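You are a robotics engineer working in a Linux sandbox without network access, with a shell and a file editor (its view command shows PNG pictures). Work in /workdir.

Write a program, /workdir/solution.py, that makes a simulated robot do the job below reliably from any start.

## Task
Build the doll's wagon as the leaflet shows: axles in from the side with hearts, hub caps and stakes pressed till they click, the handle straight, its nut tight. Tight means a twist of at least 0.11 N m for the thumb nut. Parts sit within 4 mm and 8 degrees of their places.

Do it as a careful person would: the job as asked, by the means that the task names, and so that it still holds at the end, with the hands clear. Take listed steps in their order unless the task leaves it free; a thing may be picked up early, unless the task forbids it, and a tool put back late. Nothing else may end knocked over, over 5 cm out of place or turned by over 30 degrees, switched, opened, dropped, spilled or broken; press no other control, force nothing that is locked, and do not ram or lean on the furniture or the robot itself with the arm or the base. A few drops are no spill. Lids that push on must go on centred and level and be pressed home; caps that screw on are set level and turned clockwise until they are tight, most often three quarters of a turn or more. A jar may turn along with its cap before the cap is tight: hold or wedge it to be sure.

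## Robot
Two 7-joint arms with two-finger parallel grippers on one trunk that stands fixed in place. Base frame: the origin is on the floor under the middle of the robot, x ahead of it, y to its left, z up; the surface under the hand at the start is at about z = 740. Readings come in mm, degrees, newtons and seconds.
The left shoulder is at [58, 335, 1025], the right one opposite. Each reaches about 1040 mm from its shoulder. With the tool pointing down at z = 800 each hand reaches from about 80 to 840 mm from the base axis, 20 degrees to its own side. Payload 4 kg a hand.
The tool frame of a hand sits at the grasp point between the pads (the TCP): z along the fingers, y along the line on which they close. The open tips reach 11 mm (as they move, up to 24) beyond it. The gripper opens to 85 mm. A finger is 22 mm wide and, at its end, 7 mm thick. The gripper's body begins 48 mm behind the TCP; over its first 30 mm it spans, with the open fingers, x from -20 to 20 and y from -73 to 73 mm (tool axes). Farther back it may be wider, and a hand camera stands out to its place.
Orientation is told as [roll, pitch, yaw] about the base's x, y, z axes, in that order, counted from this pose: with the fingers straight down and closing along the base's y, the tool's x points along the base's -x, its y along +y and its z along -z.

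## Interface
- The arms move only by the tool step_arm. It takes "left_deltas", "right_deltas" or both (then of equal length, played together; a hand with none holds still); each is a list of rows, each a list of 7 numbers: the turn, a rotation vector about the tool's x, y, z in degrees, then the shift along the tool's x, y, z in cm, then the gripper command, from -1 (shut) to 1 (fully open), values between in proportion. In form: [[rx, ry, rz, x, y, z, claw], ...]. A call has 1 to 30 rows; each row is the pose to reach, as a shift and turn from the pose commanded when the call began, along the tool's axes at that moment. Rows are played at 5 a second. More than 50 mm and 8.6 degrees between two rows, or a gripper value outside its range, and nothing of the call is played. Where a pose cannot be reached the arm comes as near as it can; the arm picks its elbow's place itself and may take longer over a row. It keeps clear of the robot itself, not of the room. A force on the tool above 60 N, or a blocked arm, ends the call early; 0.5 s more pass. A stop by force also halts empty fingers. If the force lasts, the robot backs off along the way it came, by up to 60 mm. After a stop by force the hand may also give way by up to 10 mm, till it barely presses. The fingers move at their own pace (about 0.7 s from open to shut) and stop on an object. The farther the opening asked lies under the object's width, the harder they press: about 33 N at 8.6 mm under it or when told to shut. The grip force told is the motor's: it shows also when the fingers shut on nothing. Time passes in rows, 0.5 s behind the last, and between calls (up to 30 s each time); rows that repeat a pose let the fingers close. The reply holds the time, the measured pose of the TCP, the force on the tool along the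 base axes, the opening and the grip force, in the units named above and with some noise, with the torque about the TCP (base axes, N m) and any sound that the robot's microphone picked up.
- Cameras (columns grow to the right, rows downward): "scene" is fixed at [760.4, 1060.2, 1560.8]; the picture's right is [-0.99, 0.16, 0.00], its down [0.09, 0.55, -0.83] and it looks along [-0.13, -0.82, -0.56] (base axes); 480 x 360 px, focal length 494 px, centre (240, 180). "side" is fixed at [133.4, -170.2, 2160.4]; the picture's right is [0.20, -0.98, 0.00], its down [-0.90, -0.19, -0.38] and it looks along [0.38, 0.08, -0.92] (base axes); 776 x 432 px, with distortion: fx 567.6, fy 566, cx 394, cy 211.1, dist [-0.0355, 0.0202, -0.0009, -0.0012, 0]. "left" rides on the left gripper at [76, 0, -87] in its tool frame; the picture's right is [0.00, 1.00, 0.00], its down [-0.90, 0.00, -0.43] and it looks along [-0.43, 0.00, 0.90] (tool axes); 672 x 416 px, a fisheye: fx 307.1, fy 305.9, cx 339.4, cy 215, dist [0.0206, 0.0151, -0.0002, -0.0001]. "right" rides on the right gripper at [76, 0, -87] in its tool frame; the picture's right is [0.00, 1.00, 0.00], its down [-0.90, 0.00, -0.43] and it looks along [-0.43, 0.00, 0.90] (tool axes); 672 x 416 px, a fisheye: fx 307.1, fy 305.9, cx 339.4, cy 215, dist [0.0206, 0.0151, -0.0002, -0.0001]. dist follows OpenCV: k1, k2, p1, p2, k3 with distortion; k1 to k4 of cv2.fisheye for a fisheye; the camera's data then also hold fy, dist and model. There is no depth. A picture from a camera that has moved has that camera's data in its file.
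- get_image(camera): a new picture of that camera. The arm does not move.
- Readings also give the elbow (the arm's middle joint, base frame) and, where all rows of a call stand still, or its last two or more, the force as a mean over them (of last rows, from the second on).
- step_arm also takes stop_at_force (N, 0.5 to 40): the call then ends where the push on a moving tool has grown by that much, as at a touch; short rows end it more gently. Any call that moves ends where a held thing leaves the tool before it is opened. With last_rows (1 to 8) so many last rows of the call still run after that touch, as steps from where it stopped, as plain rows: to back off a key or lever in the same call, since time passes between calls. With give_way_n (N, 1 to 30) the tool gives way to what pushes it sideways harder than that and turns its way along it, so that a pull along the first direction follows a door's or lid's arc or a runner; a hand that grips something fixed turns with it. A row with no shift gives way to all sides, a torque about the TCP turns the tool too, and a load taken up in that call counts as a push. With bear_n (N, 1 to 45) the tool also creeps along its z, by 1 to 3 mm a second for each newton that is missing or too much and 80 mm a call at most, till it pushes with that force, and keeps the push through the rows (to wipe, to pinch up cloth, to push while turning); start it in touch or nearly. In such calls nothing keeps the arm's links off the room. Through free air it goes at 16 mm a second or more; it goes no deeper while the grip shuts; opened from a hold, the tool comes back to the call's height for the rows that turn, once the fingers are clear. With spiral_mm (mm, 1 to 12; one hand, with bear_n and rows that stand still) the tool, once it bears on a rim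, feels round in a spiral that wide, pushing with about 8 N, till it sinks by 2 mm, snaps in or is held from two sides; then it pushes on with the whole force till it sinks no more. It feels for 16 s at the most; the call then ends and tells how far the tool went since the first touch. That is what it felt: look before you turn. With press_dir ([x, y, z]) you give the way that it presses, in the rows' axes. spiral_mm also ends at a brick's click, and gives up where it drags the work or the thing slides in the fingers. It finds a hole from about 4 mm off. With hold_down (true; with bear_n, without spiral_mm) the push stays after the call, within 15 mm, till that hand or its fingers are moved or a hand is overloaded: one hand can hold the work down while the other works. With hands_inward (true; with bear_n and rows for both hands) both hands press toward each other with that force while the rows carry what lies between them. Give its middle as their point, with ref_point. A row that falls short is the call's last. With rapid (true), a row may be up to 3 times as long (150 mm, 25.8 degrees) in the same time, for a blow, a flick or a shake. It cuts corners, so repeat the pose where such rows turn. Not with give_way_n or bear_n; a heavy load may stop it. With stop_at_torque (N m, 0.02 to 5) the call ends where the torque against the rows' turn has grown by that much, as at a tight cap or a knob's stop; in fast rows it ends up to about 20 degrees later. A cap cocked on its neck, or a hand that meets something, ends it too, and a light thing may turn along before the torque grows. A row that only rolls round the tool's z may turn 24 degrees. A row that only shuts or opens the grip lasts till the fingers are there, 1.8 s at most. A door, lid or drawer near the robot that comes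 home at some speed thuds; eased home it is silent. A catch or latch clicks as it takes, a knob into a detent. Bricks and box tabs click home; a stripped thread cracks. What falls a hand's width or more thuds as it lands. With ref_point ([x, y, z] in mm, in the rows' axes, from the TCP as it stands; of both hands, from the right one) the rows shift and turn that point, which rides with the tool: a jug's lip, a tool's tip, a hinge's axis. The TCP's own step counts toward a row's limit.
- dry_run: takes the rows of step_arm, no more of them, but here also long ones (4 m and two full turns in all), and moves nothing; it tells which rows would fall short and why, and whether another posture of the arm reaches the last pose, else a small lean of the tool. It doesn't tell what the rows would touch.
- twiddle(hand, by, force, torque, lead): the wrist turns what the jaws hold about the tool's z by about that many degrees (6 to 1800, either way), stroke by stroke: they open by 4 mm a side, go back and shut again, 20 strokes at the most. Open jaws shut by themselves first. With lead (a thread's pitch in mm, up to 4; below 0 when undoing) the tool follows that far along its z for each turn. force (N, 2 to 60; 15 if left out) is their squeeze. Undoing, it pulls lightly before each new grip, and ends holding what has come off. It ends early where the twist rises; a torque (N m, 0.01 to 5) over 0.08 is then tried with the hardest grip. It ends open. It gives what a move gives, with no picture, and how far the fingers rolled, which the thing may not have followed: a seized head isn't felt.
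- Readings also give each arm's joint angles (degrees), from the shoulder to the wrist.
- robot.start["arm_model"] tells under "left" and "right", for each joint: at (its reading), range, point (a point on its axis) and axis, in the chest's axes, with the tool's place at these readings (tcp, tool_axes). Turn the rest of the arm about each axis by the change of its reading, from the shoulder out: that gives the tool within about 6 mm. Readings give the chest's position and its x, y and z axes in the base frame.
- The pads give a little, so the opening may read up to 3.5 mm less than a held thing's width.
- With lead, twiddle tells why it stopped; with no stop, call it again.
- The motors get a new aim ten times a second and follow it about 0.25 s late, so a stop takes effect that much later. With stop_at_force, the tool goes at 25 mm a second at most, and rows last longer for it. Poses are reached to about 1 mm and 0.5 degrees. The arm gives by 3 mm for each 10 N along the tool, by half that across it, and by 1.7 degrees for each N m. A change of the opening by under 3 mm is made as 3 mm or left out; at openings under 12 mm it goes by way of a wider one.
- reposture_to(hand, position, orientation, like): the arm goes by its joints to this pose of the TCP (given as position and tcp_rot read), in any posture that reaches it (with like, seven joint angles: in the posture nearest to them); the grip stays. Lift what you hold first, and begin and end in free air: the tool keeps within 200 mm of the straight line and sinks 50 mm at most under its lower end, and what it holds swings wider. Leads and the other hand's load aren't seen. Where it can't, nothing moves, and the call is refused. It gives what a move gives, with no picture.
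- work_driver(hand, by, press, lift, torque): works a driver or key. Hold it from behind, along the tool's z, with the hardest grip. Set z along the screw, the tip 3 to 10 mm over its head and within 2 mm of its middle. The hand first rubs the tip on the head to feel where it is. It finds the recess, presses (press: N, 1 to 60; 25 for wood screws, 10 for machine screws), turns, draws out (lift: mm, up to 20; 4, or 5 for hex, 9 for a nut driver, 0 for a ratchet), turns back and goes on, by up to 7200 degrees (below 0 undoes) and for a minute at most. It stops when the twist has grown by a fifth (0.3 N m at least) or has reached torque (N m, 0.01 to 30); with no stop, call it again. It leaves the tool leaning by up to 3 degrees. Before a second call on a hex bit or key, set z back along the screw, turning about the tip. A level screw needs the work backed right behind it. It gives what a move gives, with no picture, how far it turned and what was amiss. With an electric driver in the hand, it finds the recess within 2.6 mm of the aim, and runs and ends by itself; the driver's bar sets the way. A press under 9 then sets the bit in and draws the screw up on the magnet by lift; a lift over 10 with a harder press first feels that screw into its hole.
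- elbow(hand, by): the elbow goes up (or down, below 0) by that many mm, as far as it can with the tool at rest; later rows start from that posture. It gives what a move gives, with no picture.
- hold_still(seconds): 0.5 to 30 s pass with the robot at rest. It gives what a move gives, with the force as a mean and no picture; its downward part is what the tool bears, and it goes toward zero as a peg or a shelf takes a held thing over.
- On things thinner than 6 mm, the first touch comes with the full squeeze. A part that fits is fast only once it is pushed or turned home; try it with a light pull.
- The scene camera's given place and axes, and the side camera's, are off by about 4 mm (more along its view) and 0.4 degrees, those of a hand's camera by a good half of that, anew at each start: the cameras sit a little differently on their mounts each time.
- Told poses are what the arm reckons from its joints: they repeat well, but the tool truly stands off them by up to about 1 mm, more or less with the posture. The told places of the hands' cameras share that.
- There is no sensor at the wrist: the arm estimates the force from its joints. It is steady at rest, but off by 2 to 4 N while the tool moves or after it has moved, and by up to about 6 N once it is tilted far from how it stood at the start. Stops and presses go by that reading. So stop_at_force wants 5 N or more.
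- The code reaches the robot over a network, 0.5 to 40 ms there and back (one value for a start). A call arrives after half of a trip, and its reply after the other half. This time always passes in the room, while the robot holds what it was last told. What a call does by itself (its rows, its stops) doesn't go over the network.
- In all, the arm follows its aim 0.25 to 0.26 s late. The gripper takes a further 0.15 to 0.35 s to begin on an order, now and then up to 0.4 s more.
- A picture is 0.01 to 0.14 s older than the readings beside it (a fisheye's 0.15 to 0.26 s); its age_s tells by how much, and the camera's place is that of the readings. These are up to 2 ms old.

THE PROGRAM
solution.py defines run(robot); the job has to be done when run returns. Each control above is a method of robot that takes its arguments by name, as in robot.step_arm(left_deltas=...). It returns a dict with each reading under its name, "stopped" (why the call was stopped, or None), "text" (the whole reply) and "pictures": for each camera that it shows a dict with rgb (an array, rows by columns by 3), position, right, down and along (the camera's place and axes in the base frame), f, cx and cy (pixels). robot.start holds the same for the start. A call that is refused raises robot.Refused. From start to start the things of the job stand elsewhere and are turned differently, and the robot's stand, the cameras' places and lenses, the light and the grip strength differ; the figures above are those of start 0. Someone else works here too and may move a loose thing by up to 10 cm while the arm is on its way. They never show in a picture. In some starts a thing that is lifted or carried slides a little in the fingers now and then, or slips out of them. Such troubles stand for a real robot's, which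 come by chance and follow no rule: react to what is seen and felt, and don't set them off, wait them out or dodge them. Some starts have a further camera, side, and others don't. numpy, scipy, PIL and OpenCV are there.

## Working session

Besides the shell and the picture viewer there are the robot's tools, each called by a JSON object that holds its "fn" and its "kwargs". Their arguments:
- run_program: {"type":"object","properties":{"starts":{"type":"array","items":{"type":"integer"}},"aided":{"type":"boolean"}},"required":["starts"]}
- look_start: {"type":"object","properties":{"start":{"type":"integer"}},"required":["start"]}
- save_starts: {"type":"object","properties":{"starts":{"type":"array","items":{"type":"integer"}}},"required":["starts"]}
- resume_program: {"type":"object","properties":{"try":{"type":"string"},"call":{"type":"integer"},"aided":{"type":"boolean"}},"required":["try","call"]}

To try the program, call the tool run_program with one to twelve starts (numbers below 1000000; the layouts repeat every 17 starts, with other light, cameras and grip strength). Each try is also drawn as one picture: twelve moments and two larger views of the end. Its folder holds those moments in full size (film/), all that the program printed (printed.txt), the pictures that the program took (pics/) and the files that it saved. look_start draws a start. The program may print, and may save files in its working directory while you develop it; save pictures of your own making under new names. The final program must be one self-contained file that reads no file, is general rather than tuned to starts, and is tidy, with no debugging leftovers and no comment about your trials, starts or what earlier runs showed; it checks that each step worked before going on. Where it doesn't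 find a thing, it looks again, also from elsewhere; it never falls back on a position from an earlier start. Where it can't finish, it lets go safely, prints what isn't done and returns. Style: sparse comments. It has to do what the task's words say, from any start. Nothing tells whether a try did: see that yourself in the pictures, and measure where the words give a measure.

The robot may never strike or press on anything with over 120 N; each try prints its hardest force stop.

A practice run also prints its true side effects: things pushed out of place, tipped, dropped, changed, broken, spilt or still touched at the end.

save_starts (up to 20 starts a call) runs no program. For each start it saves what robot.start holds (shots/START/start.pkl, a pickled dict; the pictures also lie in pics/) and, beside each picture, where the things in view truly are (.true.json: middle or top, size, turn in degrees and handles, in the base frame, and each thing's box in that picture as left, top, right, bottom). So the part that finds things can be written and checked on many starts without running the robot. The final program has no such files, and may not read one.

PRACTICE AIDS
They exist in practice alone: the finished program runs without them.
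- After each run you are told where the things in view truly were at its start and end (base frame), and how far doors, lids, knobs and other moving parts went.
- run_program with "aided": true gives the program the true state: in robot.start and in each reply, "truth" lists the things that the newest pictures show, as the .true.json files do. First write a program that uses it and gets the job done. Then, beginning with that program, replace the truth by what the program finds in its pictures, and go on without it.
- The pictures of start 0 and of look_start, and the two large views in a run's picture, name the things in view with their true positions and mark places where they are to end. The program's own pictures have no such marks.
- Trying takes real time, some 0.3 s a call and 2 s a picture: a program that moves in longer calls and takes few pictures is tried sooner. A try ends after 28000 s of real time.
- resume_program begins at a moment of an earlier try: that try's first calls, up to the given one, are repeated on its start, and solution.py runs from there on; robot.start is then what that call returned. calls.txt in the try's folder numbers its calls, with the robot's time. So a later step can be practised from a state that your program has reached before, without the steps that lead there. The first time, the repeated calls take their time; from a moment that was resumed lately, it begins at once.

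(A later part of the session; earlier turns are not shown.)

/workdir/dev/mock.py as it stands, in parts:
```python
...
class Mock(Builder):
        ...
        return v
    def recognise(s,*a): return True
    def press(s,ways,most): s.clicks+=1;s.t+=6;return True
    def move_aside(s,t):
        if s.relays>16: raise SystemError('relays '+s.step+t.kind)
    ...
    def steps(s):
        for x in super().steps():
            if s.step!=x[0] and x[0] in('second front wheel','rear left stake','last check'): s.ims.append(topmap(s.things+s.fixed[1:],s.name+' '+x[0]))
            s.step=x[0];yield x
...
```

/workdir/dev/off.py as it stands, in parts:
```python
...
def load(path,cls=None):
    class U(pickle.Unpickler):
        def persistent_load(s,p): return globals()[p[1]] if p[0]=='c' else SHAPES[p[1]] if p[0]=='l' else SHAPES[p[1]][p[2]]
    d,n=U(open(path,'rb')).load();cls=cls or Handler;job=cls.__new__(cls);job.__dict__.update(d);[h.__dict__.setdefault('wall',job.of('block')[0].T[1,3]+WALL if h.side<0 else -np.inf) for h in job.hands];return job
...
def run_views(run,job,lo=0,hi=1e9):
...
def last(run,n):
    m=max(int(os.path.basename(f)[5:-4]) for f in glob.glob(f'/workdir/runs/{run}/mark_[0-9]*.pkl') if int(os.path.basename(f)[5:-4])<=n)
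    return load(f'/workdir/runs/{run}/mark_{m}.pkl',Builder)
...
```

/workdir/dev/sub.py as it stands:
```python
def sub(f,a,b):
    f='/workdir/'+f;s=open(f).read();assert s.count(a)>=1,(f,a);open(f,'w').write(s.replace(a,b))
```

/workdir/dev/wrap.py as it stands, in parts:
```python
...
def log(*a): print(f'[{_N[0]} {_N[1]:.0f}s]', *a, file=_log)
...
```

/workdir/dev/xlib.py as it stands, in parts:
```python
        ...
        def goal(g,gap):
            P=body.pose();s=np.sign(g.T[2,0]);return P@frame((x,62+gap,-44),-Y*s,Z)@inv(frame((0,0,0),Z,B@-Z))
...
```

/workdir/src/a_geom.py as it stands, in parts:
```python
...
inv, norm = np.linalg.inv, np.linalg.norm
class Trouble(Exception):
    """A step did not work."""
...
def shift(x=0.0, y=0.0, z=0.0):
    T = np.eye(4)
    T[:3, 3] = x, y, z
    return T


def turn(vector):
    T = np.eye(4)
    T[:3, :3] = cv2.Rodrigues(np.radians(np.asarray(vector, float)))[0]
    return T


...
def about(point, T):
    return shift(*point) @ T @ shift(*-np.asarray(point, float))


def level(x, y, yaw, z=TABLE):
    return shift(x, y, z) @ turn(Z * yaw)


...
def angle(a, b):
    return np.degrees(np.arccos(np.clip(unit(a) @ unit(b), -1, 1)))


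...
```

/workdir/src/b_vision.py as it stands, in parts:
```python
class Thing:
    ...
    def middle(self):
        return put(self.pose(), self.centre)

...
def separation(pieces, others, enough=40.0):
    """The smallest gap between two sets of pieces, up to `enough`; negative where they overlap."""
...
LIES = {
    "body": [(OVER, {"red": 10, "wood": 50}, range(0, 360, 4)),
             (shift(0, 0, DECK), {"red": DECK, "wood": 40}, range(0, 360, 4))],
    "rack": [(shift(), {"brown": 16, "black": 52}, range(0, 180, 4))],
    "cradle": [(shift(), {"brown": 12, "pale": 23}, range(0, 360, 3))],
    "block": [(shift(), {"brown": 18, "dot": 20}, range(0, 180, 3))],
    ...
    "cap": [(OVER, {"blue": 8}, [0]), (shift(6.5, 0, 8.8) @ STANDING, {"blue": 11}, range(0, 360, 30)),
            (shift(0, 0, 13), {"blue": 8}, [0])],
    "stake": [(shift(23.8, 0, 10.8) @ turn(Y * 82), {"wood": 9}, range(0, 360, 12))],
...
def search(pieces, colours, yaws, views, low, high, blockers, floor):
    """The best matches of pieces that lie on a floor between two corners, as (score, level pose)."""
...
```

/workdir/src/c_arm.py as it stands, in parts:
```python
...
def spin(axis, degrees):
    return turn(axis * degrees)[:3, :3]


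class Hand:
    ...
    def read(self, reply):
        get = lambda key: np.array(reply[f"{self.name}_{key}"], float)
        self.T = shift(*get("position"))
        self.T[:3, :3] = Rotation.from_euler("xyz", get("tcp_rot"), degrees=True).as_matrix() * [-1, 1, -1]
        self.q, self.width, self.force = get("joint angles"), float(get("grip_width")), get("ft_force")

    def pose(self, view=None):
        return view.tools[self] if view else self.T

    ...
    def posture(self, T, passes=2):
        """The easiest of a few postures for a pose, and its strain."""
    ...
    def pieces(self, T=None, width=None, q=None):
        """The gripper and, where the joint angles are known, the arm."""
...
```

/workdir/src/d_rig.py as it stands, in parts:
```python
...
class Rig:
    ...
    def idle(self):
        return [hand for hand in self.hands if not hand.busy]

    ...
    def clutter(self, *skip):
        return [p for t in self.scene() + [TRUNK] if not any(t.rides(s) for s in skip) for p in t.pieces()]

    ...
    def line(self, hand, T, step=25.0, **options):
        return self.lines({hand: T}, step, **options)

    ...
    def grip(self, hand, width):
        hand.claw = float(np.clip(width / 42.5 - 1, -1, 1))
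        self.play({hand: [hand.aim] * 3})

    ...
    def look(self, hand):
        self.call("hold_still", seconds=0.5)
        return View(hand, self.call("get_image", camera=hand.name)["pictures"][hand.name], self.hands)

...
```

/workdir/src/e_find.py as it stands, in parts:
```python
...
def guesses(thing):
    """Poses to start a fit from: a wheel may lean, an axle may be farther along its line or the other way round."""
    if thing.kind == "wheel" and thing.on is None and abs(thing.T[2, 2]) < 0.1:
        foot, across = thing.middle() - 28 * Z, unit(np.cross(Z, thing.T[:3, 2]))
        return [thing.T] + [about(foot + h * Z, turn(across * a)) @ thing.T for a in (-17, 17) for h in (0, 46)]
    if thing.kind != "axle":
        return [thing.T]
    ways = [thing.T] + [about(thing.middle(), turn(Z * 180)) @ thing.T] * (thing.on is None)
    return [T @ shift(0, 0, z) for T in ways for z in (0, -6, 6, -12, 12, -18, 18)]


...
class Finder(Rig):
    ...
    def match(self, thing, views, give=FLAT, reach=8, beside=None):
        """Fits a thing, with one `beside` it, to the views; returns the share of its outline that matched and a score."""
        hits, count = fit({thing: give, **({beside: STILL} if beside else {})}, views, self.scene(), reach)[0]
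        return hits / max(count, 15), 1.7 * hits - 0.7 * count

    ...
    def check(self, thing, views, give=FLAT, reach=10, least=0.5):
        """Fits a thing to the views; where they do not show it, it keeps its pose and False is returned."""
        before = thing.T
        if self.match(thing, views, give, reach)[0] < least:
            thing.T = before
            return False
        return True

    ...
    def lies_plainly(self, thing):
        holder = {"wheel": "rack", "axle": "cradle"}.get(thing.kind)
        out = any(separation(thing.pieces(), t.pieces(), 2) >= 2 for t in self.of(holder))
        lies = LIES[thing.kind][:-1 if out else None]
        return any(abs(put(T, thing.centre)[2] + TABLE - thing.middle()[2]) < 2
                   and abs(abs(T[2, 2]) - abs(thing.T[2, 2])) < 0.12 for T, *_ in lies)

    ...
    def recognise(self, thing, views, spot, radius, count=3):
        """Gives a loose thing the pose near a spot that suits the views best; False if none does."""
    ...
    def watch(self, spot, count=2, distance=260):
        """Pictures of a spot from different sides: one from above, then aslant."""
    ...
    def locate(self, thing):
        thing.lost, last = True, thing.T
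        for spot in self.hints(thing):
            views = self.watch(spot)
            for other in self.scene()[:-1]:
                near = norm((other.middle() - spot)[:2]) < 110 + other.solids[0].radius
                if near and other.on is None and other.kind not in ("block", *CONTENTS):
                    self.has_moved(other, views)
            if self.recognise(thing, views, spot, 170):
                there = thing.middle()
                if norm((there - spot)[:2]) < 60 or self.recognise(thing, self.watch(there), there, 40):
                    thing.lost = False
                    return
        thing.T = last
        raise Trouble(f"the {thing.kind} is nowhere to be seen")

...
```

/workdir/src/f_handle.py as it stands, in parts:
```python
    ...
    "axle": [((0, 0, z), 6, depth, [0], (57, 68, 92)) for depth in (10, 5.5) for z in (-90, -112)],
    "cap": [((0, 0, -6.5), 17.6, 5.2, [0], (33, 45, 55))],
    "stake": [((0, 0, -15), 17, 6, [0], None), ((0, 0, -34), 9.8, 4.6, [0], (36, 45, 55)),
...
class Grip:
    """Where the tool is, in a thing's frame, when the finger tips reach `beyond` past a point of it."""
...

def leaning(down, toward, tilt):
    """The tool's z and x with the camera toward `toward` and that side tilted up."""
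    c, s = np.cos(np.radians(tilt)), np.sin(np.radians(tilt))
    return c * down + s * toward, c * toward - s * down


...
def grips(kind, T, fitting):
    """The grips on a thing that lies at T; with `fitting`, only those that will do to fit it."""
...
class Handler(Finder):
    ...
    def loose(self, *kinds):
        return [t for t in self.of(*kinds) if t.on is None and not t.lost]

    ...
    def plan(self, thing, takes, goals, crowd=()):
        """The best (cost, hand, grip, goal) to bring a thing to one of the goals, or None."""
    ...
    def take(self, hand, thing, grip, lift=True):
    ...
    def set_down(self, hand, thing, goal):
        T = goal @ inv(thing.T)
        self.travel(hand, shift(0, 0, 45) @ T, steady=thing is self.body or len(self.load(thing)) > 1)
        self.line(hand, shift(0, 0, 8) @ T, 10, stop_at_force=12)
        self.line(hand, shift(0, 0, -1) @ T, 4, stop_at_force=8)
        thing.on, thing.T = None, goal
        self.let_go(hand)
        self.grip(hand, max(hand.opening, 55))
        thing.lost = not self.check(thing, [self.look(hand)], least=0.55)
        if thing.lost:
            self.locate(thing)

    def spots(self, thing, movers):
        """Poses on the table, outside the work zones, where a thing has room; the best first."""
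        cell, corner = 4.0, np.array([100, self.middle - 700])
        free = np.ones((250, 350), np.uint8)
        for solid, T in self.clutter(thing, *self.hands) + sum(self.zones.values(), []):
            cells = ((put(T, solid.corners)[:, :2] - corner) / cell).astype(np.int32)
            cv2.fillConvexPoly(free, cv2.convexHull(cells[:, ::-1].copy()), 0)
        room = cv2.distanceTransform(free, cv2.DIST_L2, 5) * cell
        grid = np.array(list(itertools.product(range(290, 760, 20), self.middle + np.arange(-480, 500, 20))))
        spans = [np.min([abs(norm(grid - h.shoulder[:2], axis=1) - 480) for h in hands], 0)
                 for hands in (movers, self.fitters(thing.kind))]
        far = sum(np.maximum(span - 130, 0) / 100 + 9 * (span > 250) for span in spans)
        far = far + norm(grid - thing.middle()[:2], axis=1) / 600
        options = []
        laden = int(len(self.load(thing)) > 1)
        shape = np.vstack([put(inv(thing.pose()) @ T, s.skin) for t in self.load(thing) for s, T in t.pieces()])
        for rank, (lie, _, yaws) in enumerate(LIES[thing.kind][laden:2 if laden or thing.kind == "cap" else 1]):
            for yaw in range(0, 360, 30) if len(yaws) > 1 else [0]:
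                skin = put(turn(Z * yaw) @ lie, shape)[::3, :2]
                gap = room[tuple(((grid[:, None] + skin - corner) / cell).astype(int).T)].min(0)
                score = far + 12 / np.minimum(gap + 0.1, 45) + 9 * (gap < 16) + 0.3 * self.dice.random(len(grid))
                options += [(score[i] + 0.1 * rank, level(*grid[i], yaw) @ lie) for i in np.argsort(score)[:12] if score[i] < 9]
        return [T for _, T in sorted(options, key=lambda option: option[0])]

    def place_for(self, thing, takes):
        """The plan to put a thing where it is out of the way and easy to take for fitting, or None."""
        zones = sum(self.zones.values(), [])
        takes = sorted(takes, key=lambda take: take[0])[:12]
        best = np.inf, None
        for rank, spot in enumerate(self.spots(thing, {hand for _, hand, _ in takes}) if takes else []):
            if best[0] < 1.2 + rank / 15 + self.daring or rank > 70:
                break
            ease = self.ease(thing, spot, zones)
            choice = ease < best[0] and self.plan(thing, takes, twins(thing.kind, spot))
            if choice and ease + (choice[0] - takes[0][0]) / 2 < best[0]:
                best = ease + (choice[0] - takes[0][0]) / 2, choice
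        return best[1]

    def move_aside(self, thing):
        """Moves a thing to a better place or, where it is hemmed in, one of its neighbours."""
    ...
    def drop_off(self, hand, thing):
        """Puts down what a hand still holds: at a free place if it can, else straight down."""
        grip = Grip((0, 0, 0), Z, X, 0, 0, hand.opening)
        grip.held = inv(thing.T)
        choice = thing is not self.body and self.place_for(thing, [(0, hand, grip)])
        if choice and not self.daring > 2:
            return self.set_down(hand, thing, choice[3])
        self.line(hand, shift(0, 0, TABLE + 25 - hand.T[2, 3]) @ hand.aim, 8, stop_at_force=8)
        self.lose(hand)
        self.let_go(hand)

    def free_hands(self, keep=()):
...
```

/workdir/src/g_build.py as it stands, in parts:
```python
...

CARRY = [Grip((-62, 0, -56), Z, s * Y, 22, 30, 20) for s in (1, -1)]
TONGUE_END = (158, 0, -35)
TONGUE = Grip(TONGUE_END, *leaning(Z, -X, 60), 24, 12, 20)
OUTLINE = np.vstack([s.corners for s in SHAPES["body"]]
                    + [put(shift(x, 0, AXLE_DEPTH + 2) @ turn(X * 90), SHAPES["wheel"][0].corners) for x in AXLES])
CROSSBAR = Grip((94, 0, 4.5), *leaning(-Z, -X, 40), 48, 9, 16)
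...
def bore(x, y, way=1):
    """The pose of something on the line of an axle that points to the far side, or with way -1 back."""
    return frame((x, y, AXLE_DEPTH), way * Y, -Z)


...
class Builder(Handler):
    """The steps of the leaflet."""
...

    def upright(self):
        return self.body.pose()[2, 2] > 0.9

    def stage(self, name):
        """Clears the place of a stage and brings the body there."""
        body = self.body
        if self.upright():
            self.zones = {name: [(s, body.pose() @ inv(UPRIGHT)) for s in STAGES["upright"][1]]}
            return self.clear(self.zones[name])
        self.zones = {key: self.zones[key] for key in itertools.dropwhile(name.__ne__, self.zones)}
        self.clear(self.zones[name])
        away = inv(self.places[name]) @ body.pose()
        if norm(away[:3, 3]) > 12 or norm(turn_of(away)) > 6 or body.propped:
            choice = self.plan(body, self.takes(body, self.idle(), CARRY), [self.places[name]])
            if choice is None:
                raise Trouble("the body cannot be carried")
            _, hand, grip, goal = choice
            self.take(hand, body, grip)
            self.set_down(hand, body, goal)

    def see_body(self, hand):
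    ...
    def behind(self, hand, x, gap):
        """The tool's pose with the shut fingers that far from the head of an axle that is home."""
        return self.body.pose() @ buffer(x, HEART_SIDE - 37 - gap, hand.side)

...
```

View /workdir/v/a.png

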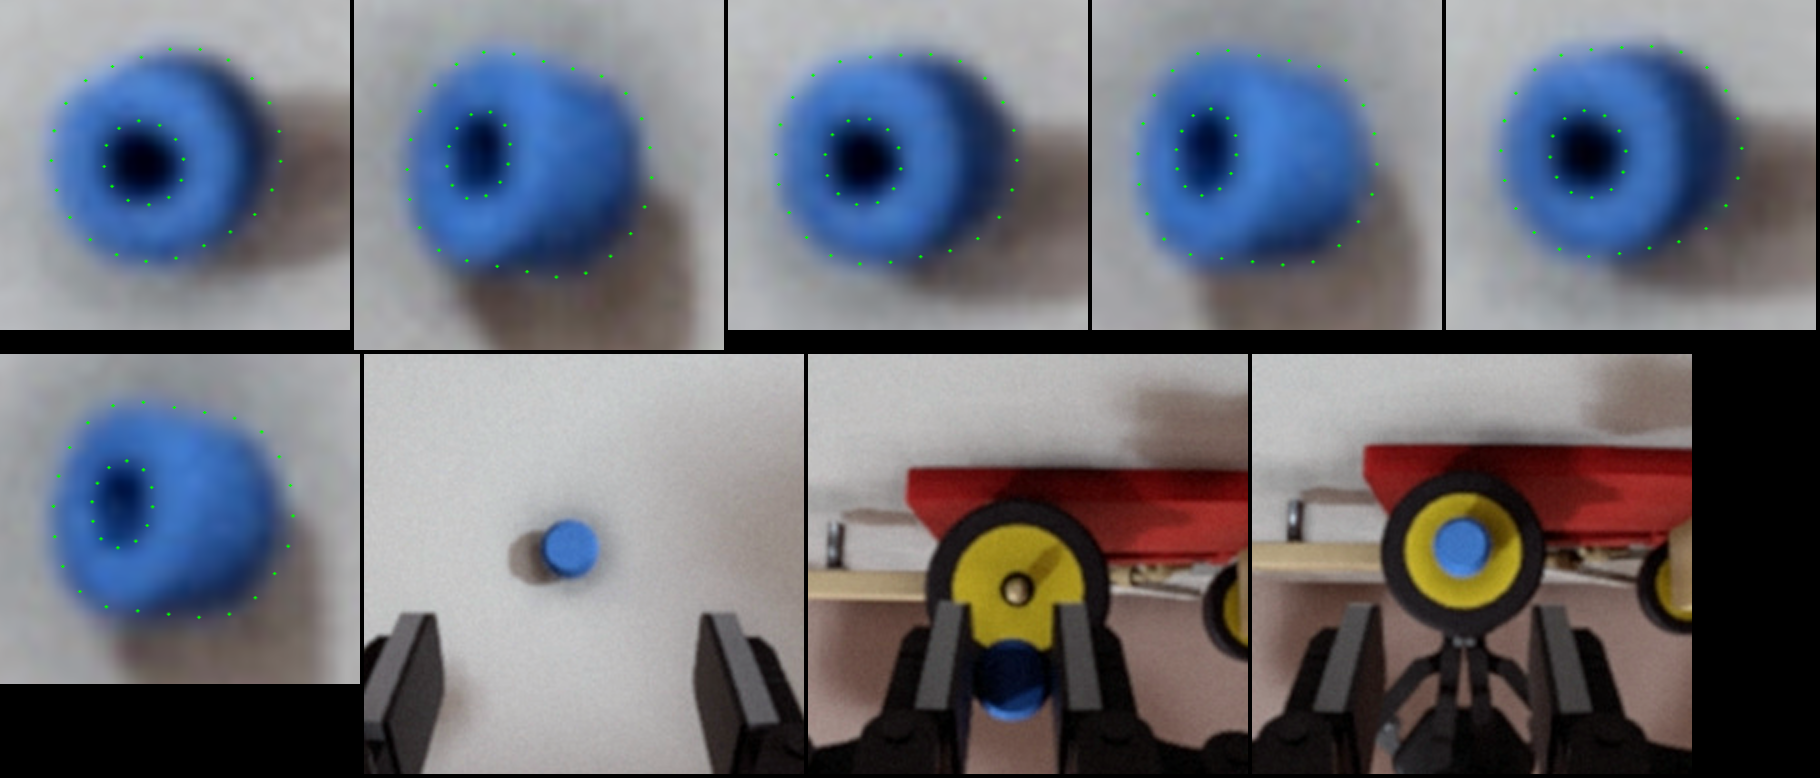

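```bash
cd /workdir; python3 - <<'E'
exec(open('dev/sub.py').read())
sub('src/b_vision.py','''            (shift(0, 0, 13), {"blue": 8}, [0])],''','''            (shift(0, 0, 13), {"blue": 8}, [0]), (shift(5.1, 0, 12.8) @ turn(Y * 52), {"blue": 11}, [0])],''')
sub('src/e_find.py','''    """Poses to start a fit from: a wheel may lean, an axle may be farther along its line or the other way round."""
''','''    """Poses to start a fit from: a wheel may lean, a fallen cap may point any way, and an axle may be farther along
    its line or the other way round."""
    if thing.kind == "cap" and thing.on is None and abs(thing.T[2, 2]) < 0.9:
        return [about(thing.middle(), turn(Z * a)) @ thing.T for a in range(0, 360, 30)]
''')
sub('src/e_find.py','''            views = self.watch(spot)
''','''            views = self.watch(spot, *(4, 210) * (thing.kind == "cap"))
''')
sub('src/f_handle.py','''        takes = sorted(takes, key=lambda take: take[0])[:12]
''','''        takes = sorted(takes, key=lambda take: take[0])
        slants = [(hand, *grip.T[2, :3].round(1)) for _, hand, grip in takes]
        takes = [take for i, take in enumerate(takes) if i < 12 or slants.index(slants[i]) == i]
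''')
sub('src/f_handle.py','''thing.lost = not self.check(thing, [self.look(hand)], least=0.55)''','''thing.lost = not self.check(thing, [self.look(hand)], least=0.8)''')
sub('src/f_handle.py','''            return self.set_down(hand, thing, choice[3])
''','''            self.set_down(hand, thing, choice[3])
            thing.lost = True
            return
''')
E
grep -h "set_down .* q=" runs/04[679]*/log.txt runs/051*/log.txt | awk '{k=$5; if($6=="rail") k=$5" "$6; match($0,/q=[0-9.]*/); print k, substr($0,RSTART+2,4)}' | sort | awk '{k=$1; a[k]=a[k]" "$NF} END{for(k in a) print k, a[k]}' | cut -c1-300
cat > /tmp/a.py <<'E'
exec(open('/workdir/dev/off.py').read())
job=last('051_start2022',600);cap=job.loose('cap')[0]
for lo,hi in((546,558),(565,573),(580,587),(546,573)):
    V=run_views('051_start2022',job,lo,hi);cap.lost=True;cap.T=level(817,360,0,800)
    t=time.time();print(job.recognise(cap,V,cap.middle(),170),cap.middle(),cap.T[:3,2],cap.propped,job.match(cap,V),time.time()-t)
E
python3 /tmp/a.py
```

```text
cap  0.94 0.97 1.00 1.00 1.00 1.00
nut  0.76 0.83 0.95 0.95 0.95 0.97 0.98 0.99 1.00 1.00
body  0.73 0.73 0.74 0.74 0.74 0.75 0.75 0.75 0.75 0.76 0.76 0.76 0.76 0.76 0.77 0.77 0.77 0.77 0.77 0.77 0.77 0.77 0.77 0.77 0.78 0.78 0.78 0.78 0.78 0.79 0.79 0.79 0.79 0.79 0.79 0.79 0.79 0.79 0.79 0.80 0.80 0.80 0.80 0.80 0.81 0.81 0.81 0.81 0.82 0.82 0.82 0.82 0.83 0.84 0.84 0.84 0.84 0.84 0.84
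short  0.39 0.39 0.42 0.44 0.94 0.95 0.96 0.98 0.98 0.99 0.99 0.99 0.99 0.99
long  1.00 1.00 1.00 1.00 1.00 1.00 1.00 1.00 1.00 1.00 1.00 1.00 1.00 1.00
handle  0.87 0.88 0.88 0.89 0.90 0.91 0.91 0.93 0.95 0.95 0.95 0.95 0.95 0.95 0.96 0.96 0.96 0.96 0.96 0.97 0.97 0.97 0.98 0.98 0.98
stake  0.09 0.32 0.75 0.82 0.84 0.85 0.86 0.86 0.86 0.87 0.87 0.88 0.89 0.89 0.89 0.90 0.90 0.90 0.91 0.91 0.91 0.91 0.91 0.91 0.91 0.91 0.91 0.92 0.92 0.92 0.92 0.92 0.92 0.92 0.92 0.93 0.93 0.93 0.93 0.93 0.93 0.93 0.93 0.93 0.93 0.93 0.93 0.93 0.94 0.94 0.94 0.94 0.94 0.94 0.94 0.94 0.94 0.94 0.9
True [806.66 392.23 748.97] [-0.72 -0.31  0.62] False (np.float64(1.0), np.float64(120.0)) 1.056386947631836
True [806.7  392.06 749.45] [-0.73 -0.31  0.61] False (np.float64(1.0), np.float64(120.0)) 1.0495233535766602
True [806.5  392.01 749.45] [-0.71 -0.31  0.63] False (np.float64(1.0), np.float64(120.0)) 1.0367662906646729
True [806.69 392.14 749.23] [-0.73 -0.31  0.61] False (np.float64(1.0), np.float64(240.0)) 2.8290047645568848
```

```bash
cd /workdir; python3 - <<'E'
exec(open('dev/sub.py').read())
sub('src/f_handle.py','''        thing.lost = not self.check(thing, [self.look(hand)], least=0.8)''','''        topples = thing.kind == "cap" and goal[2, 2] > -0.9
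        thing.lost = topples or not self.check(thing, [self.look(hand)], least=0.55)''')
E
cat > dev/t_lies.py <<'E'
# kinematic test: a part dropped in each lie at random places; can its step be done?
exec(open('/workdir/dev/mock.py').read().split("if __name__")[0])
import re
run,kind,stepname,count=sys.argv[1:5]
d=glob.glob(f'/workdir/runs/{run}*')[0]
n=re.findall(r'^\[(\d+) \d+s\] STEP '+stepname,open(d+'/log.txt').read(),re.M)[0]
extra={'short rail':[shift(0,5,11)@turn(X*90)],'long rail':[shift(0,5,11)@turn(X*90)],'stake':[]}.get(kind,[])
lies=[l[0] for l in LIES[kind][:2 if kind in('wheel','axle') else None]][:1 if kind=='axle' else None]+extra
rng=np.random.default_rng(int(sys.argv[5]) if sys.argv[5:] else 0)
for li,lie in enumerate(lies):
  out=[]
  for k in range(int(count)):
    job=Mock.__new__(Mock);job.__dict__.update(load(f'{d}/mark_{n}.pkl').__dict__)
    job.t=0;job.expect={};job.notes=[];job.stroke=0;job.step='';job.relays=0;job.target=None;job.ims=[];job.name='x'
    things=job.loose(kind);t=things[0]
    for o in things[1:]: job.things.remove(o)
    while True:
        x,y=rng.uniform(300,900),job.middle+rng.uniform(-420,480)
        t.T=level(x,y,rng.uniform(0,360))@lie;t.propped=not job.lies_plainly(t)
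        if separation(t.pieces(),job.clutter(t),5)>=5: break
    name,step,*args=next(Builder.steps(job));job.step=name;t0=time.time();log=[]
    for f in range(5):
        job.daring=.6*f
        try: step(*args);break
        except SystemError as e: log.append('RELAYS');break
        except Trouble as e:
            log.append(str(e));t.lost=False
            try: job.free_hands()
            except Exception as e: log.append('free:'+str(e))
            t.lost=False
    out.append(f'{job.relays}' if not log else f'[{x:.0f},{y-job.middle:.0f} r{job.relays} x{len(log)} {log[-1]}]')
    if job.notes: out.append('('+job.notes[0][len(name)+2:][:40]+')')
  print(kind,li,' '.join(out),flush=True)
E
nproc; (OMP_NUM_THREADS=1 timeout 550 python3 dev/t_lies.py 051_start2023 cap 'rear hub cap' 12 > /tmp/l1.txt 2>&1 & OMP_NUM_THREADS=1 timeout 550 python3 dev/t_lies.py 051_start2023 nut 'thumb nut' 14 > /tmp/l2.txt 2>&1; wait); cat /tmp/l1.txt /tmp/l2.txt
```

```text
2
Traceback (most recent call last):
  File "/workdir/dev/t_lies.py", line 2, in <module>
    exec(open('/workdir/dev/mock.py').read().split("if __name__")[0])
    ~~~~^^^^^^^^^^^^^^^^^^^^^^^^^^^^^^^^^^^^^^^^^^^^^^^^^^^^^^^^^^^^^
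  File "<string>", line 1
    exec(open('/workdir/dev/maps.py').read().split("
                                                   ^
SyntaxError: unterminated string literal (detected at line 1)
Traceback (most recent call last):
  File "/workdir/dev/t_lies.py", line 2, in <module>
    exec(open('/workdir/dev/mock.py').read().split("if __name__")[0])
    ~~~~^^^^^^^^^^^^^^^^^^^^^^^^^^^^^^^^^^^^^^^^^^^^^^^^^^^^^^^^^^^^^
  File "<string>", line 1
    exec(open('/workdir/dev/maps.py').read().split("
                                                   ^
SyntaxError: unterminated string literal (detected at line 1)
```

```bash
cd /workdir; sed -i '2s/.*/exec(open("\/workdir\/dev\/mock.py").read().rsplit("if __name__",1)[0])/' dev/t_lies.py; (OMP_NUM_THREADS=1 timeout 550 python3 dev/t_lies.py 051_start2023 cap 'rear hub cap' 12 > /tmp/l1.txt 2>&1 & OMP_NUM_THREADS=1 timeout 550 python3 dev/t_lies.py 051_start2023 nut 'thumb nut' 14 > /tmp/l2.txt 2>&1; wait); cat /tmp/l1.txt /tmp/l2.txt
```

```text
cap 0 0 0 0 0 0 0 0 0 0 1 0 0
cap 1 [778,-212 r17 x4 RELAYS] [543,-241 r17 x4 RELAYS] [648,-151 r17 x4 RELAYS] [420,428 r17 x4 RELAYS] [363,146 r17 x4 RELAYS] [564,439 r5 x5 the cap cannot be taken] [555,138 r17 x4 RELAYS] [598,56 r17 x4 RELAYS] [859,-317 r7 x5 the cap cannot be taken] [856,451 r17 x4 RELAYS] [818,463 r17 x4 RELAYS] [389,455 r17 x4 RELAYS]
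nut 0 0 0 1 1 1 0 [480,-40 r5 x5 the nut cannot be taken] 0 0 1 1 (HIT right body -3 ['reach1289', 'grip759) 0 1 0
```

```bash
cd /workdir; cat > /tmp/a.py <<'E'
exec(open('/workdir/dev/off.py').read())
import re
for run in('051_start2023','051_start2024','051_start2028'):
 d='/workdir/runs/'+run
 for stepname,x in(('front hub cap',62),('rear hub cap',-62)):
  n=re.findall(r'^\[(\d+) \d+s\] STEP '+stepname,open(d+'/log.txt').read(),re.M)[0]
  job=load(f'{d}/mark_{n}.pkl',Builder);L,R=job.hands;cap=job.loose('cap')[0]
  crowd=R.pieces(job.behind(R,x,0),0);print(run,x,job.body.middle())
  T=level(500,300,0)@LIES['cap'][1][0]
  for g in list(grips('cap',T,True))[:6:2]:
    for a in(0,180):
      goal=job.body.pose()@shift(0,4)@bore(x,69,-1)@turn(Z*a)@g.held
      if goal[2,2]>0: continue
      q,s=L.posture(goal);pc=L.pieces(goal,g.opening,q)
      print('  ',round(angle(g.T[:3,2],Z)),a,None if q is None else q.round(),round(s,2),'crowd',round(separation(pc,crowd,99)),'things',round(separation(pc,job.clutter(cap),99)),'parked',round(separation(pc,R.parked,99)))
E
python3 /tmp/a.py
```

```text
051_start2023 62 [ 452.64 -150.09  767.9 ]
   45 0 [ 25.  46.   0. 115. -94.  40. 152.] 0.18 crowd 84 things -5 parked 99
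   37 0 [  21.   50.    0.  117. -100.   49.  164.] 0.64 crowd 99 things -3 parked 99
051_start2023 -62 [ 452.68 -150.25  767.9 ]
   45 0 [ 19.  53.   0.  91. -71.  45. 128.] 0.0 crowd 84 things -5 parked 99
   37 0 [ 16.  56.   0.  93. -81.  51. 141.] 0.0 crowd 99 things -3 parked 99
051_start2024 62 [ 473.81 -109.22  767.9 ]
   45 0 [ 19.  46.   0. 114. -87.  42. 151.] 0.1 crowd 84 things -5 parked 99
   37 0 [ 14.  50.   0. 115. -93.  51. 162.] 0.56 crowd 99 things -3 parked 99
051_start2024 -62 [ 473.46 -109.29  767.9 ]
   45 0 [ 14.  54.   0.  89. -67.  48. 128.] 0.0 crowd 84 things -5 parked 99
   37 0 [ 11.  57.   0.  91. -76.  54. 139.] 0.0 crowd 99 things -3 parked 99
051_start2028 62 [ 453.53 -150.92  767.9 ]
   45 0 [ 25.  46.   0. 115. -95.  40. 152.] 0.19 crowd 84 things -5 parked 99
   37 0 [  21.   50.    0.  117. -102.   49.  164.] 0.67 crowd 99 things -3 parked 99
051_start2028 -62 [ 453.36 -150.7   767.9 ]
   45 0 [ 19.  53.   0.  91. -72.  45. 128.] 0.02 crowd 84 things -5 parked 99
   37 0 [ 16.  56.   0.  93. -82.  51. 141.] 0.0 crowd 99 things -3 parked 99
```

```bash
cd /workdir; python3 - <<'E'
exec(open('dev/sub.py').read())
sub('src/f_handle.py','''"cap": [((0, 0, -6.5), 17.6, 5.2, [0], (33, 45, 55))],''','''"cap": [((0, 0, -6.5), 17.6, 5.2, [0], (33, 45, 55)), ((0, 0, -11.5), 17.6, 9, [0], (70, 90, 95))],''')
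import re,glob
for f in sorted(glob.glob('runs/0[34][0-9]*/log.txt')+glob.glob('runs/05*/log.txt')):
    L=open(f).read().split('\n')
    for i,l in enumerate(L):
        if 'TROUBLE something slipped' in l:
            j=max(k for k in range(i) if '> take' in L[k]);t=lambda s:int(re.search(r' (\d+)s\]',s)[1])
            pos=lambda s:re.search(r'\[ ?([-\d. ]+)\]',s[12:])[1]
            nxt=next((x for x in L[i:] if 'recognise' in x and ' ok' in x and L[j].split()[5] in x),'')
            print(f[5:18],L[j].split()[5],pos(L[j]),'|',t(l)-t(L[j]),'s',pos(L[i-1]),re.findall(r"'(\w+):",l)[:3],nxt.split('at ')[-1][:22],'propped'*('propped' in nxt))
E
(OMP_NUM_THREADS=1 timeout 500 python3 dev/t_lies.py 051_start2023 cap 'rear hub cap' 10 > /tmp/l1.txt 2>&1 & OMP_NUM_THREADS=1 timeout 500 python3 dev/t_lies.py 051_start2023 stake 'rear left stake' 30 > /tmp/l2.txt 2>&1; wait); cat /tmp/l1.txt /tmp/l2.txt
```

```text
041_start0/lo wheel 551.6 194.8 774.  | 20 s 337.  498.2 999.  ['look_at', 'travel', 'park']  
042_start0/lo stake 659.  120.7 747.5 | 18 s 577.4  74.8 924.4 ['g', 'present', 'both_views'] [682.8  28.6 747.5] tr 
043_start4/lo axle 771.3 275.2 761.  | 158 s 429.9 -32.3 809.4 ['full', 'build', 'fit_axle'] [430.1 -57.3 745.7] tr 
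043_start7/lo stake 501.9 -180.5  747.5 | 24 s 465.6 -474.8  777.7 ['g', 'set_down', 'line'] [ 461.  -484.8  747.5] 
044_start7/lo handle 406.9 -194.9  744.5 | 41 s 310.3 -25.1 776.6 ['g', 'set_down', 'line'] [310.1 -27.6 744.5] tr 
045_start0/lo axle 657.1 258.9 761.  | 71 s 532.2  90.4 870.8 ['build', 'fit_axle', '_both'] [498.9  70.7 761. ] tr 
045_start11/l axle 688.3 174.5 761.  | 76 s 528.5  18.9 869.9 ['build', 'fit_axle', '_both'] [528.7  23.  765.7] tr 
045_start12/l axle 743.2 207.5 761.  | 79 s 494.8  53.  874.  ['build', 'fit_axle', '_both'] [548.3  70.  764.3] tr 
045_start14/l axle 619.2 273.1 761.  | 66 s 530.5  51.6 871.1 ['build', 'fit_axle', '_both'] [480.4  39.8 761. ] tr 
045_start15/l axle 659.1 330.8 761.  | 86 s 531.1  91.6 869.  ['build', 'fit_axle', '_both'] [534.9  66.8 761. ] tr 
045_start16/l axle 687.4 296.1 761.  | 89 s 530.8  50.4 871.  ['build', 'fit_axle', '_both'] [533.6  47.3 764.3] tr 
045_start5/lo axle 749.5 266.6 761.  | 76 s 510.2  31.2 870.8 ['build', 'fit_axle', '_both'] [480.1  23.4 761. ] tr 
045_start9/lo axle 716.7 167.3 761.  | 82 s 462.5  40.7 870.6 ['build', 'fit_axle', '_both']  
046_start2002 stake 487.9 -53.6 747.9 | 46 s 404.  -58.6 814.4 ['move_aside', 'g', 'set_down'] [478.8 -74.  747.5]  
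046_start2003 handle 290.1 -16.4 744.5 | 25 s 296.6  24.8 925.6 ['g', 'present', 'both_views'] [300.4  -9.6 744.1]  
046_start2004 long 450.6 -42.4 745.  | 23 s 394.5 -14.6 819.6 ['move_aside', 'g', 'set_down'] [398.  -15.6 745. ]  
046_start2005 stake 479.4 -59.2 747.5 | 43 s 471.  -63.  823.2 ['take', 'lift', 'line'] [473.4 -63.2 747.2]  
047_start2009 stake 439.2 178.5 747.5 | 30 s 445.8 201.4 884.  ['g', 'present', 'both_views'] [481.4 269.2 754.8]  propped
047_start2009 short 706.5 -191.6  745.  | 24 s 633.7 -110.2  892.  ['g', 'present', 'both_views'] [ 649.8 -123.1  745. ] 
047_start2013 stake 673.4 -398.7  752.4 | 18 s 679.2 -390.5  790.5 ['take', 'lift', 'line'] [ 670.9 -398.3  752.2] propped
049_start2018 axle 698.1 205.9 761.  | 26 s 374.8 -356.7  999.3 ['both_views', 'travel', 'park'] [697.3 206.5 761. ]  
049_start2018 body 525.  -143.4  767.9 | 31 s 481.2 -143.8  844.7 ['stage', 'g', 'set_down'] [ 536.8 -223.2  784.4] propped
049_start2021 axle 703.  331.5 761.  | 22 s 702.4 342.9 840.9 ['fit_axle', 'wheel_on_axle', 'both_views'] [702.  334.  760.8]  
051_start2022 cap 816.1 359.9 746.4 | 26 s 812.5 352.1 821.2 ['take', 'lift', 'line'] [802.4 390.4 746.6]  
051_start2023 nut 492.3 -197.6  747.1 | 31 s 491.6 -198.3  812.4 ['take', 'lift', 'line'] [ 486.  -200.7  747.9] 
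051_start2025 handle 499.7 -12.7 744.5 | 33 s 417.7  22.3 816.4 ['move_aside', 'g', 'set_down'] [458.4  12.3 744.5]  
051_start2027 axle 771.6 275.6 761.  | 23 s 769.9 285.2 807.1 ['take', 'lift', 'line'] [770.2 275.8 761. ]  
051_start2028 wheel 487.5 290.3 774.  | 28 s 372.6 -357.6  999.8 ['present', 'both_views', 'look_at'] [556.3  55.  747. ]  
051_start2028 handle 330.  -89.4 744.5 | 25 s 330.2 -47.5 808.  ['take', 'lift', 'line'] [329.1 -87.3 744.7]  
051_start2032 stake 618.5 -169.8  747.  | 23 s 605.  -152.2  844.3 ['g', 'present', 'both_views'] [ 565.9 -168.7  748. ] 
cap 0 0 0 0 0 0 0 0 0 0 1
cap 1 1 (HIT left wheel -2 ['slip_on1770', 'inser) 1 (HIT left wheel -2 ['slip_on1770', 'inser) 1 (HIT left wheel -2 ['slip_on1770', 'inser) 1 (HIT left wheel -2 ['slip_on1770', 'inser) 1 (HIT left wheel -2 ['slip_on1770', 'inser) 0 (HIT left wheel -2 ['slip_on1770', 'inser) 0 (HIT left wheel -2 ['slip_on1770', 'inser) [564,439 r5 x5 the cap cannot be taken] 0 (HIT left wheel -2 ['slip_on1770', 'inser) 1 (HIT left wheel -2 ['slip_on1770', 'inser)
stake 0 1 1 1 0 0 [480,-40 r5 x5 the stake cannot be taken] 0 1 1 1 1 1 0 (WRAP left ['take1299', 'reach1285'] [ -2) 1 0 1 1 0 1 1 1 0 1 0 1 1 1 1 1 0
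```

```bash
cd /workdir; python3 - <<'E'
exec(open('dev/sub.py').read())
sub('src/g_build.py','''CARRY = [Grip((-62, 0, -56), Z, s * Y, 22, 30, 20) for s in (1, -1)]
''','')
sub('src/g_build.py','''    def upright(self):
        return self.body.pose()[2, 2] > 0.9

''','')
sub('src/g_build.py','''            choice = self.plan(body, self.takes(body, self.idle(), CARRY), [self.places[name]])
            if choice is None:
                raise Trouble("the body cannot be carried")
            _, hand, grip, goal = choice
            self.take(hand, body, grip)
            self.set_down(hand, body, goal)
''','''            self.bring([self.places[name]])
''')
sub('src/f_handle.py','''def leaning(down''','''CARRY = [Grip((-62, 0, -56), Z, s * Y, 22, 30, 20) for s in (1, -1)]
DRAW = [Grip((124, 0, -35), -Z, s * X, 24, 5) for s in (1, -1)]


def leaning(down''')
sub('src/f_handle.py','''        self.line(hand, shift(0, 0, -1) @ T, 4, stop_at_force=8)
        thing.on''','''        self.line(hand, shift(0, 0, -1) @ T, 4, stop_at_force=8)
        self.leave(hand, thing, goal)

    def leave(self, hand, thing, goal):
        thing.on''')
sub('src/f_handle.py','''    def spots(self, thing, movers):''','''    def upright(self):
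        return self.body.pose()[2, 2] > 0.9

    def bring(self, goals):
        """Carries the wagon or, once it is on its wheels, draws it by the tongue to one of these places."""
        body, upright = self.body, self.upright()
        choice = self.plan(body, self.takes(body, self.idle(), DRAW if upright else CARRY), goals)
        if choice is None:
            raise Trouble("the wagon cannot be moved")
        _, hand, grip, goal = choice
        self.take(hand, body, grip, lift=not upright)
        if not upright:
            return self.set_down(hand, body, goal)
        self.line(hand, goal @ inv(body.T), 6)
        self.leave(hand, body, body.pose())

    def spots(self, thing, movers):''')
sub('src/f_handle.py','''        thing.lost = True
        raise Trouble(f"the {thing.kind} cannot be taken")
''','''        home, away = self.body.pose(), self.room_for(thing)
        if not away:
            thing.lost = True
            raise Trouble(f"the {thing.kind} cannot be taken")
        self.bring(away)
        self.locate(thing)
        self.move_aside(thing)
        self.bring([home])

    def room_for(self, thing):
        """Places to which the wagon can slide to get clear of a thing that it hems in."""
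        wagon, others = [p for t in self.load(self.body) for p in t.pieces()], self.clutter(self.body)

        def gap(by, pieces):
            return separation([(s, shift(*by) @ P) for s, P in wagon], pieces, 70)

        least = min(gap(0 * X, others), 4) - 1.5
        for far in (80, 140, 200) * int(gap(0 * X, thing.pieces()) < 50):
            ways = [by for by in (far * spin(Z, a)[0] for a in range(0, 360, 20)) if gap(by, thing.pieces()) >= 70
                    and all(gap(by * s, others) >= least for s in np.linspace(0.1, 1, 8))]
            if ways:
                return [shift(*by) @ self.body.pose() for by in ways]
        return []
''')
sub('dev/t_lies.py','''        t.T=level(x,y,''','''        if os.environ.get('NEAR'): x,y=job.body.middle()[:2]+rng.uniform(-190,190,2)
        t.T=level(x,y,''')
sub('dev/t_lies.py','''>=5: break''','''>=1 and (not os.environ.get('NEAR') or separation(t.pieces(),[p for o in job.load(job.body) for p in o.pieces()],99)<25): break''')
sub('dev/t_lies.py','''job.clutter(t),5)''','''job.clutter(t),5)''')
sub('dev/t_lies.py','''for li,lie in enumerate(lies):
''','''for li,lie in enumerate(lies):
  if os.environ.get('LIE') and str(li) not in os.environ['LIE']: continue
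''')
sub('dev/t_lies.py','''    if job.notes: out''','''    job.notes=[n for n in job.notes if 'wheel -2' not in n]
    if job.notes: out''')
sub('dev/mock.py','''    def recognise(s,*a): return True
''','''    def recognise(s,*a): return True
    def locate(s,t): t.lost=False
''')
E
export OMP_NUM_THREADS=1; (NEAR=1 LIE=0 timeout 500 python3 dev/t_lies.py 051_start2023 nut 'thumb nut' 16 > /tmp/l1.txt 2>&1 & NEAR=1 timeout 500 python3 dev/t_lies.py 051_start2023 stake 'rear left stake' 16 > /tmp/l2.txt 2>&1; wait); cat /tmp/l1.txt /tmp/l2.txt
```

```text
nut 0 2 2 2 2 1 2 1 0 2 1 2 2 0 0 1 1
stake 0 [503,-110 r6 x5 the stake cannot be taken] 2 [523,-95 r6 x5 the stake cannot be taken] 1 1 (HIT right body -2 ['reach1293', 'grip759) 1 1 1 1 (HIT left body -5 ['reach1287', 'grip759') 1 1 1 1 3 1 2
```

```bash
cd /workdir && ls && wc -l src/*.py && cat build.sh && ls runs | tail -30
```

```text
__pycache__
build.sh
dev
lg
log.txt
mk
pics
runs
shots
solution.py
src
src_proto
start0
tb
tr
v
view.py
views.pkl
   159 src/a_geom.py
   347 src/b_vision.py
   129 src/c_arm.py
   256 src/d_rig.py
   231 src/e_find.py
   371 src/f_handle.py
   593 src/g_build.py
    14 src/z_run.py
  2100 total
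#!/bin/bash
cd /workdir
if [ -n "$1" ]; then cat src/[a-y]_*.py dev/wrap.py "$@" > solution.py; else cat src/[a-z]_*.py > solution.py; fi
python3 -m py_compile solution.py && wc -l solution.py
046_start2004
046_start2005
046_start2006
046_start2007
047_start2006
047_start2008
047_start2009
047_start2010
047_start2011
047_start2012
047_start2013
047_start2014
048_start2009
049_start2015
049_start2016
049_start2017
049_start2018
049_start2019
049_start2020
049_start2021
049_start2030
050_start2015
051_start2022
051_start2023
051_start2024
051_start2025
051_start2026
051_start2027
051_start2028
051_start2032
```

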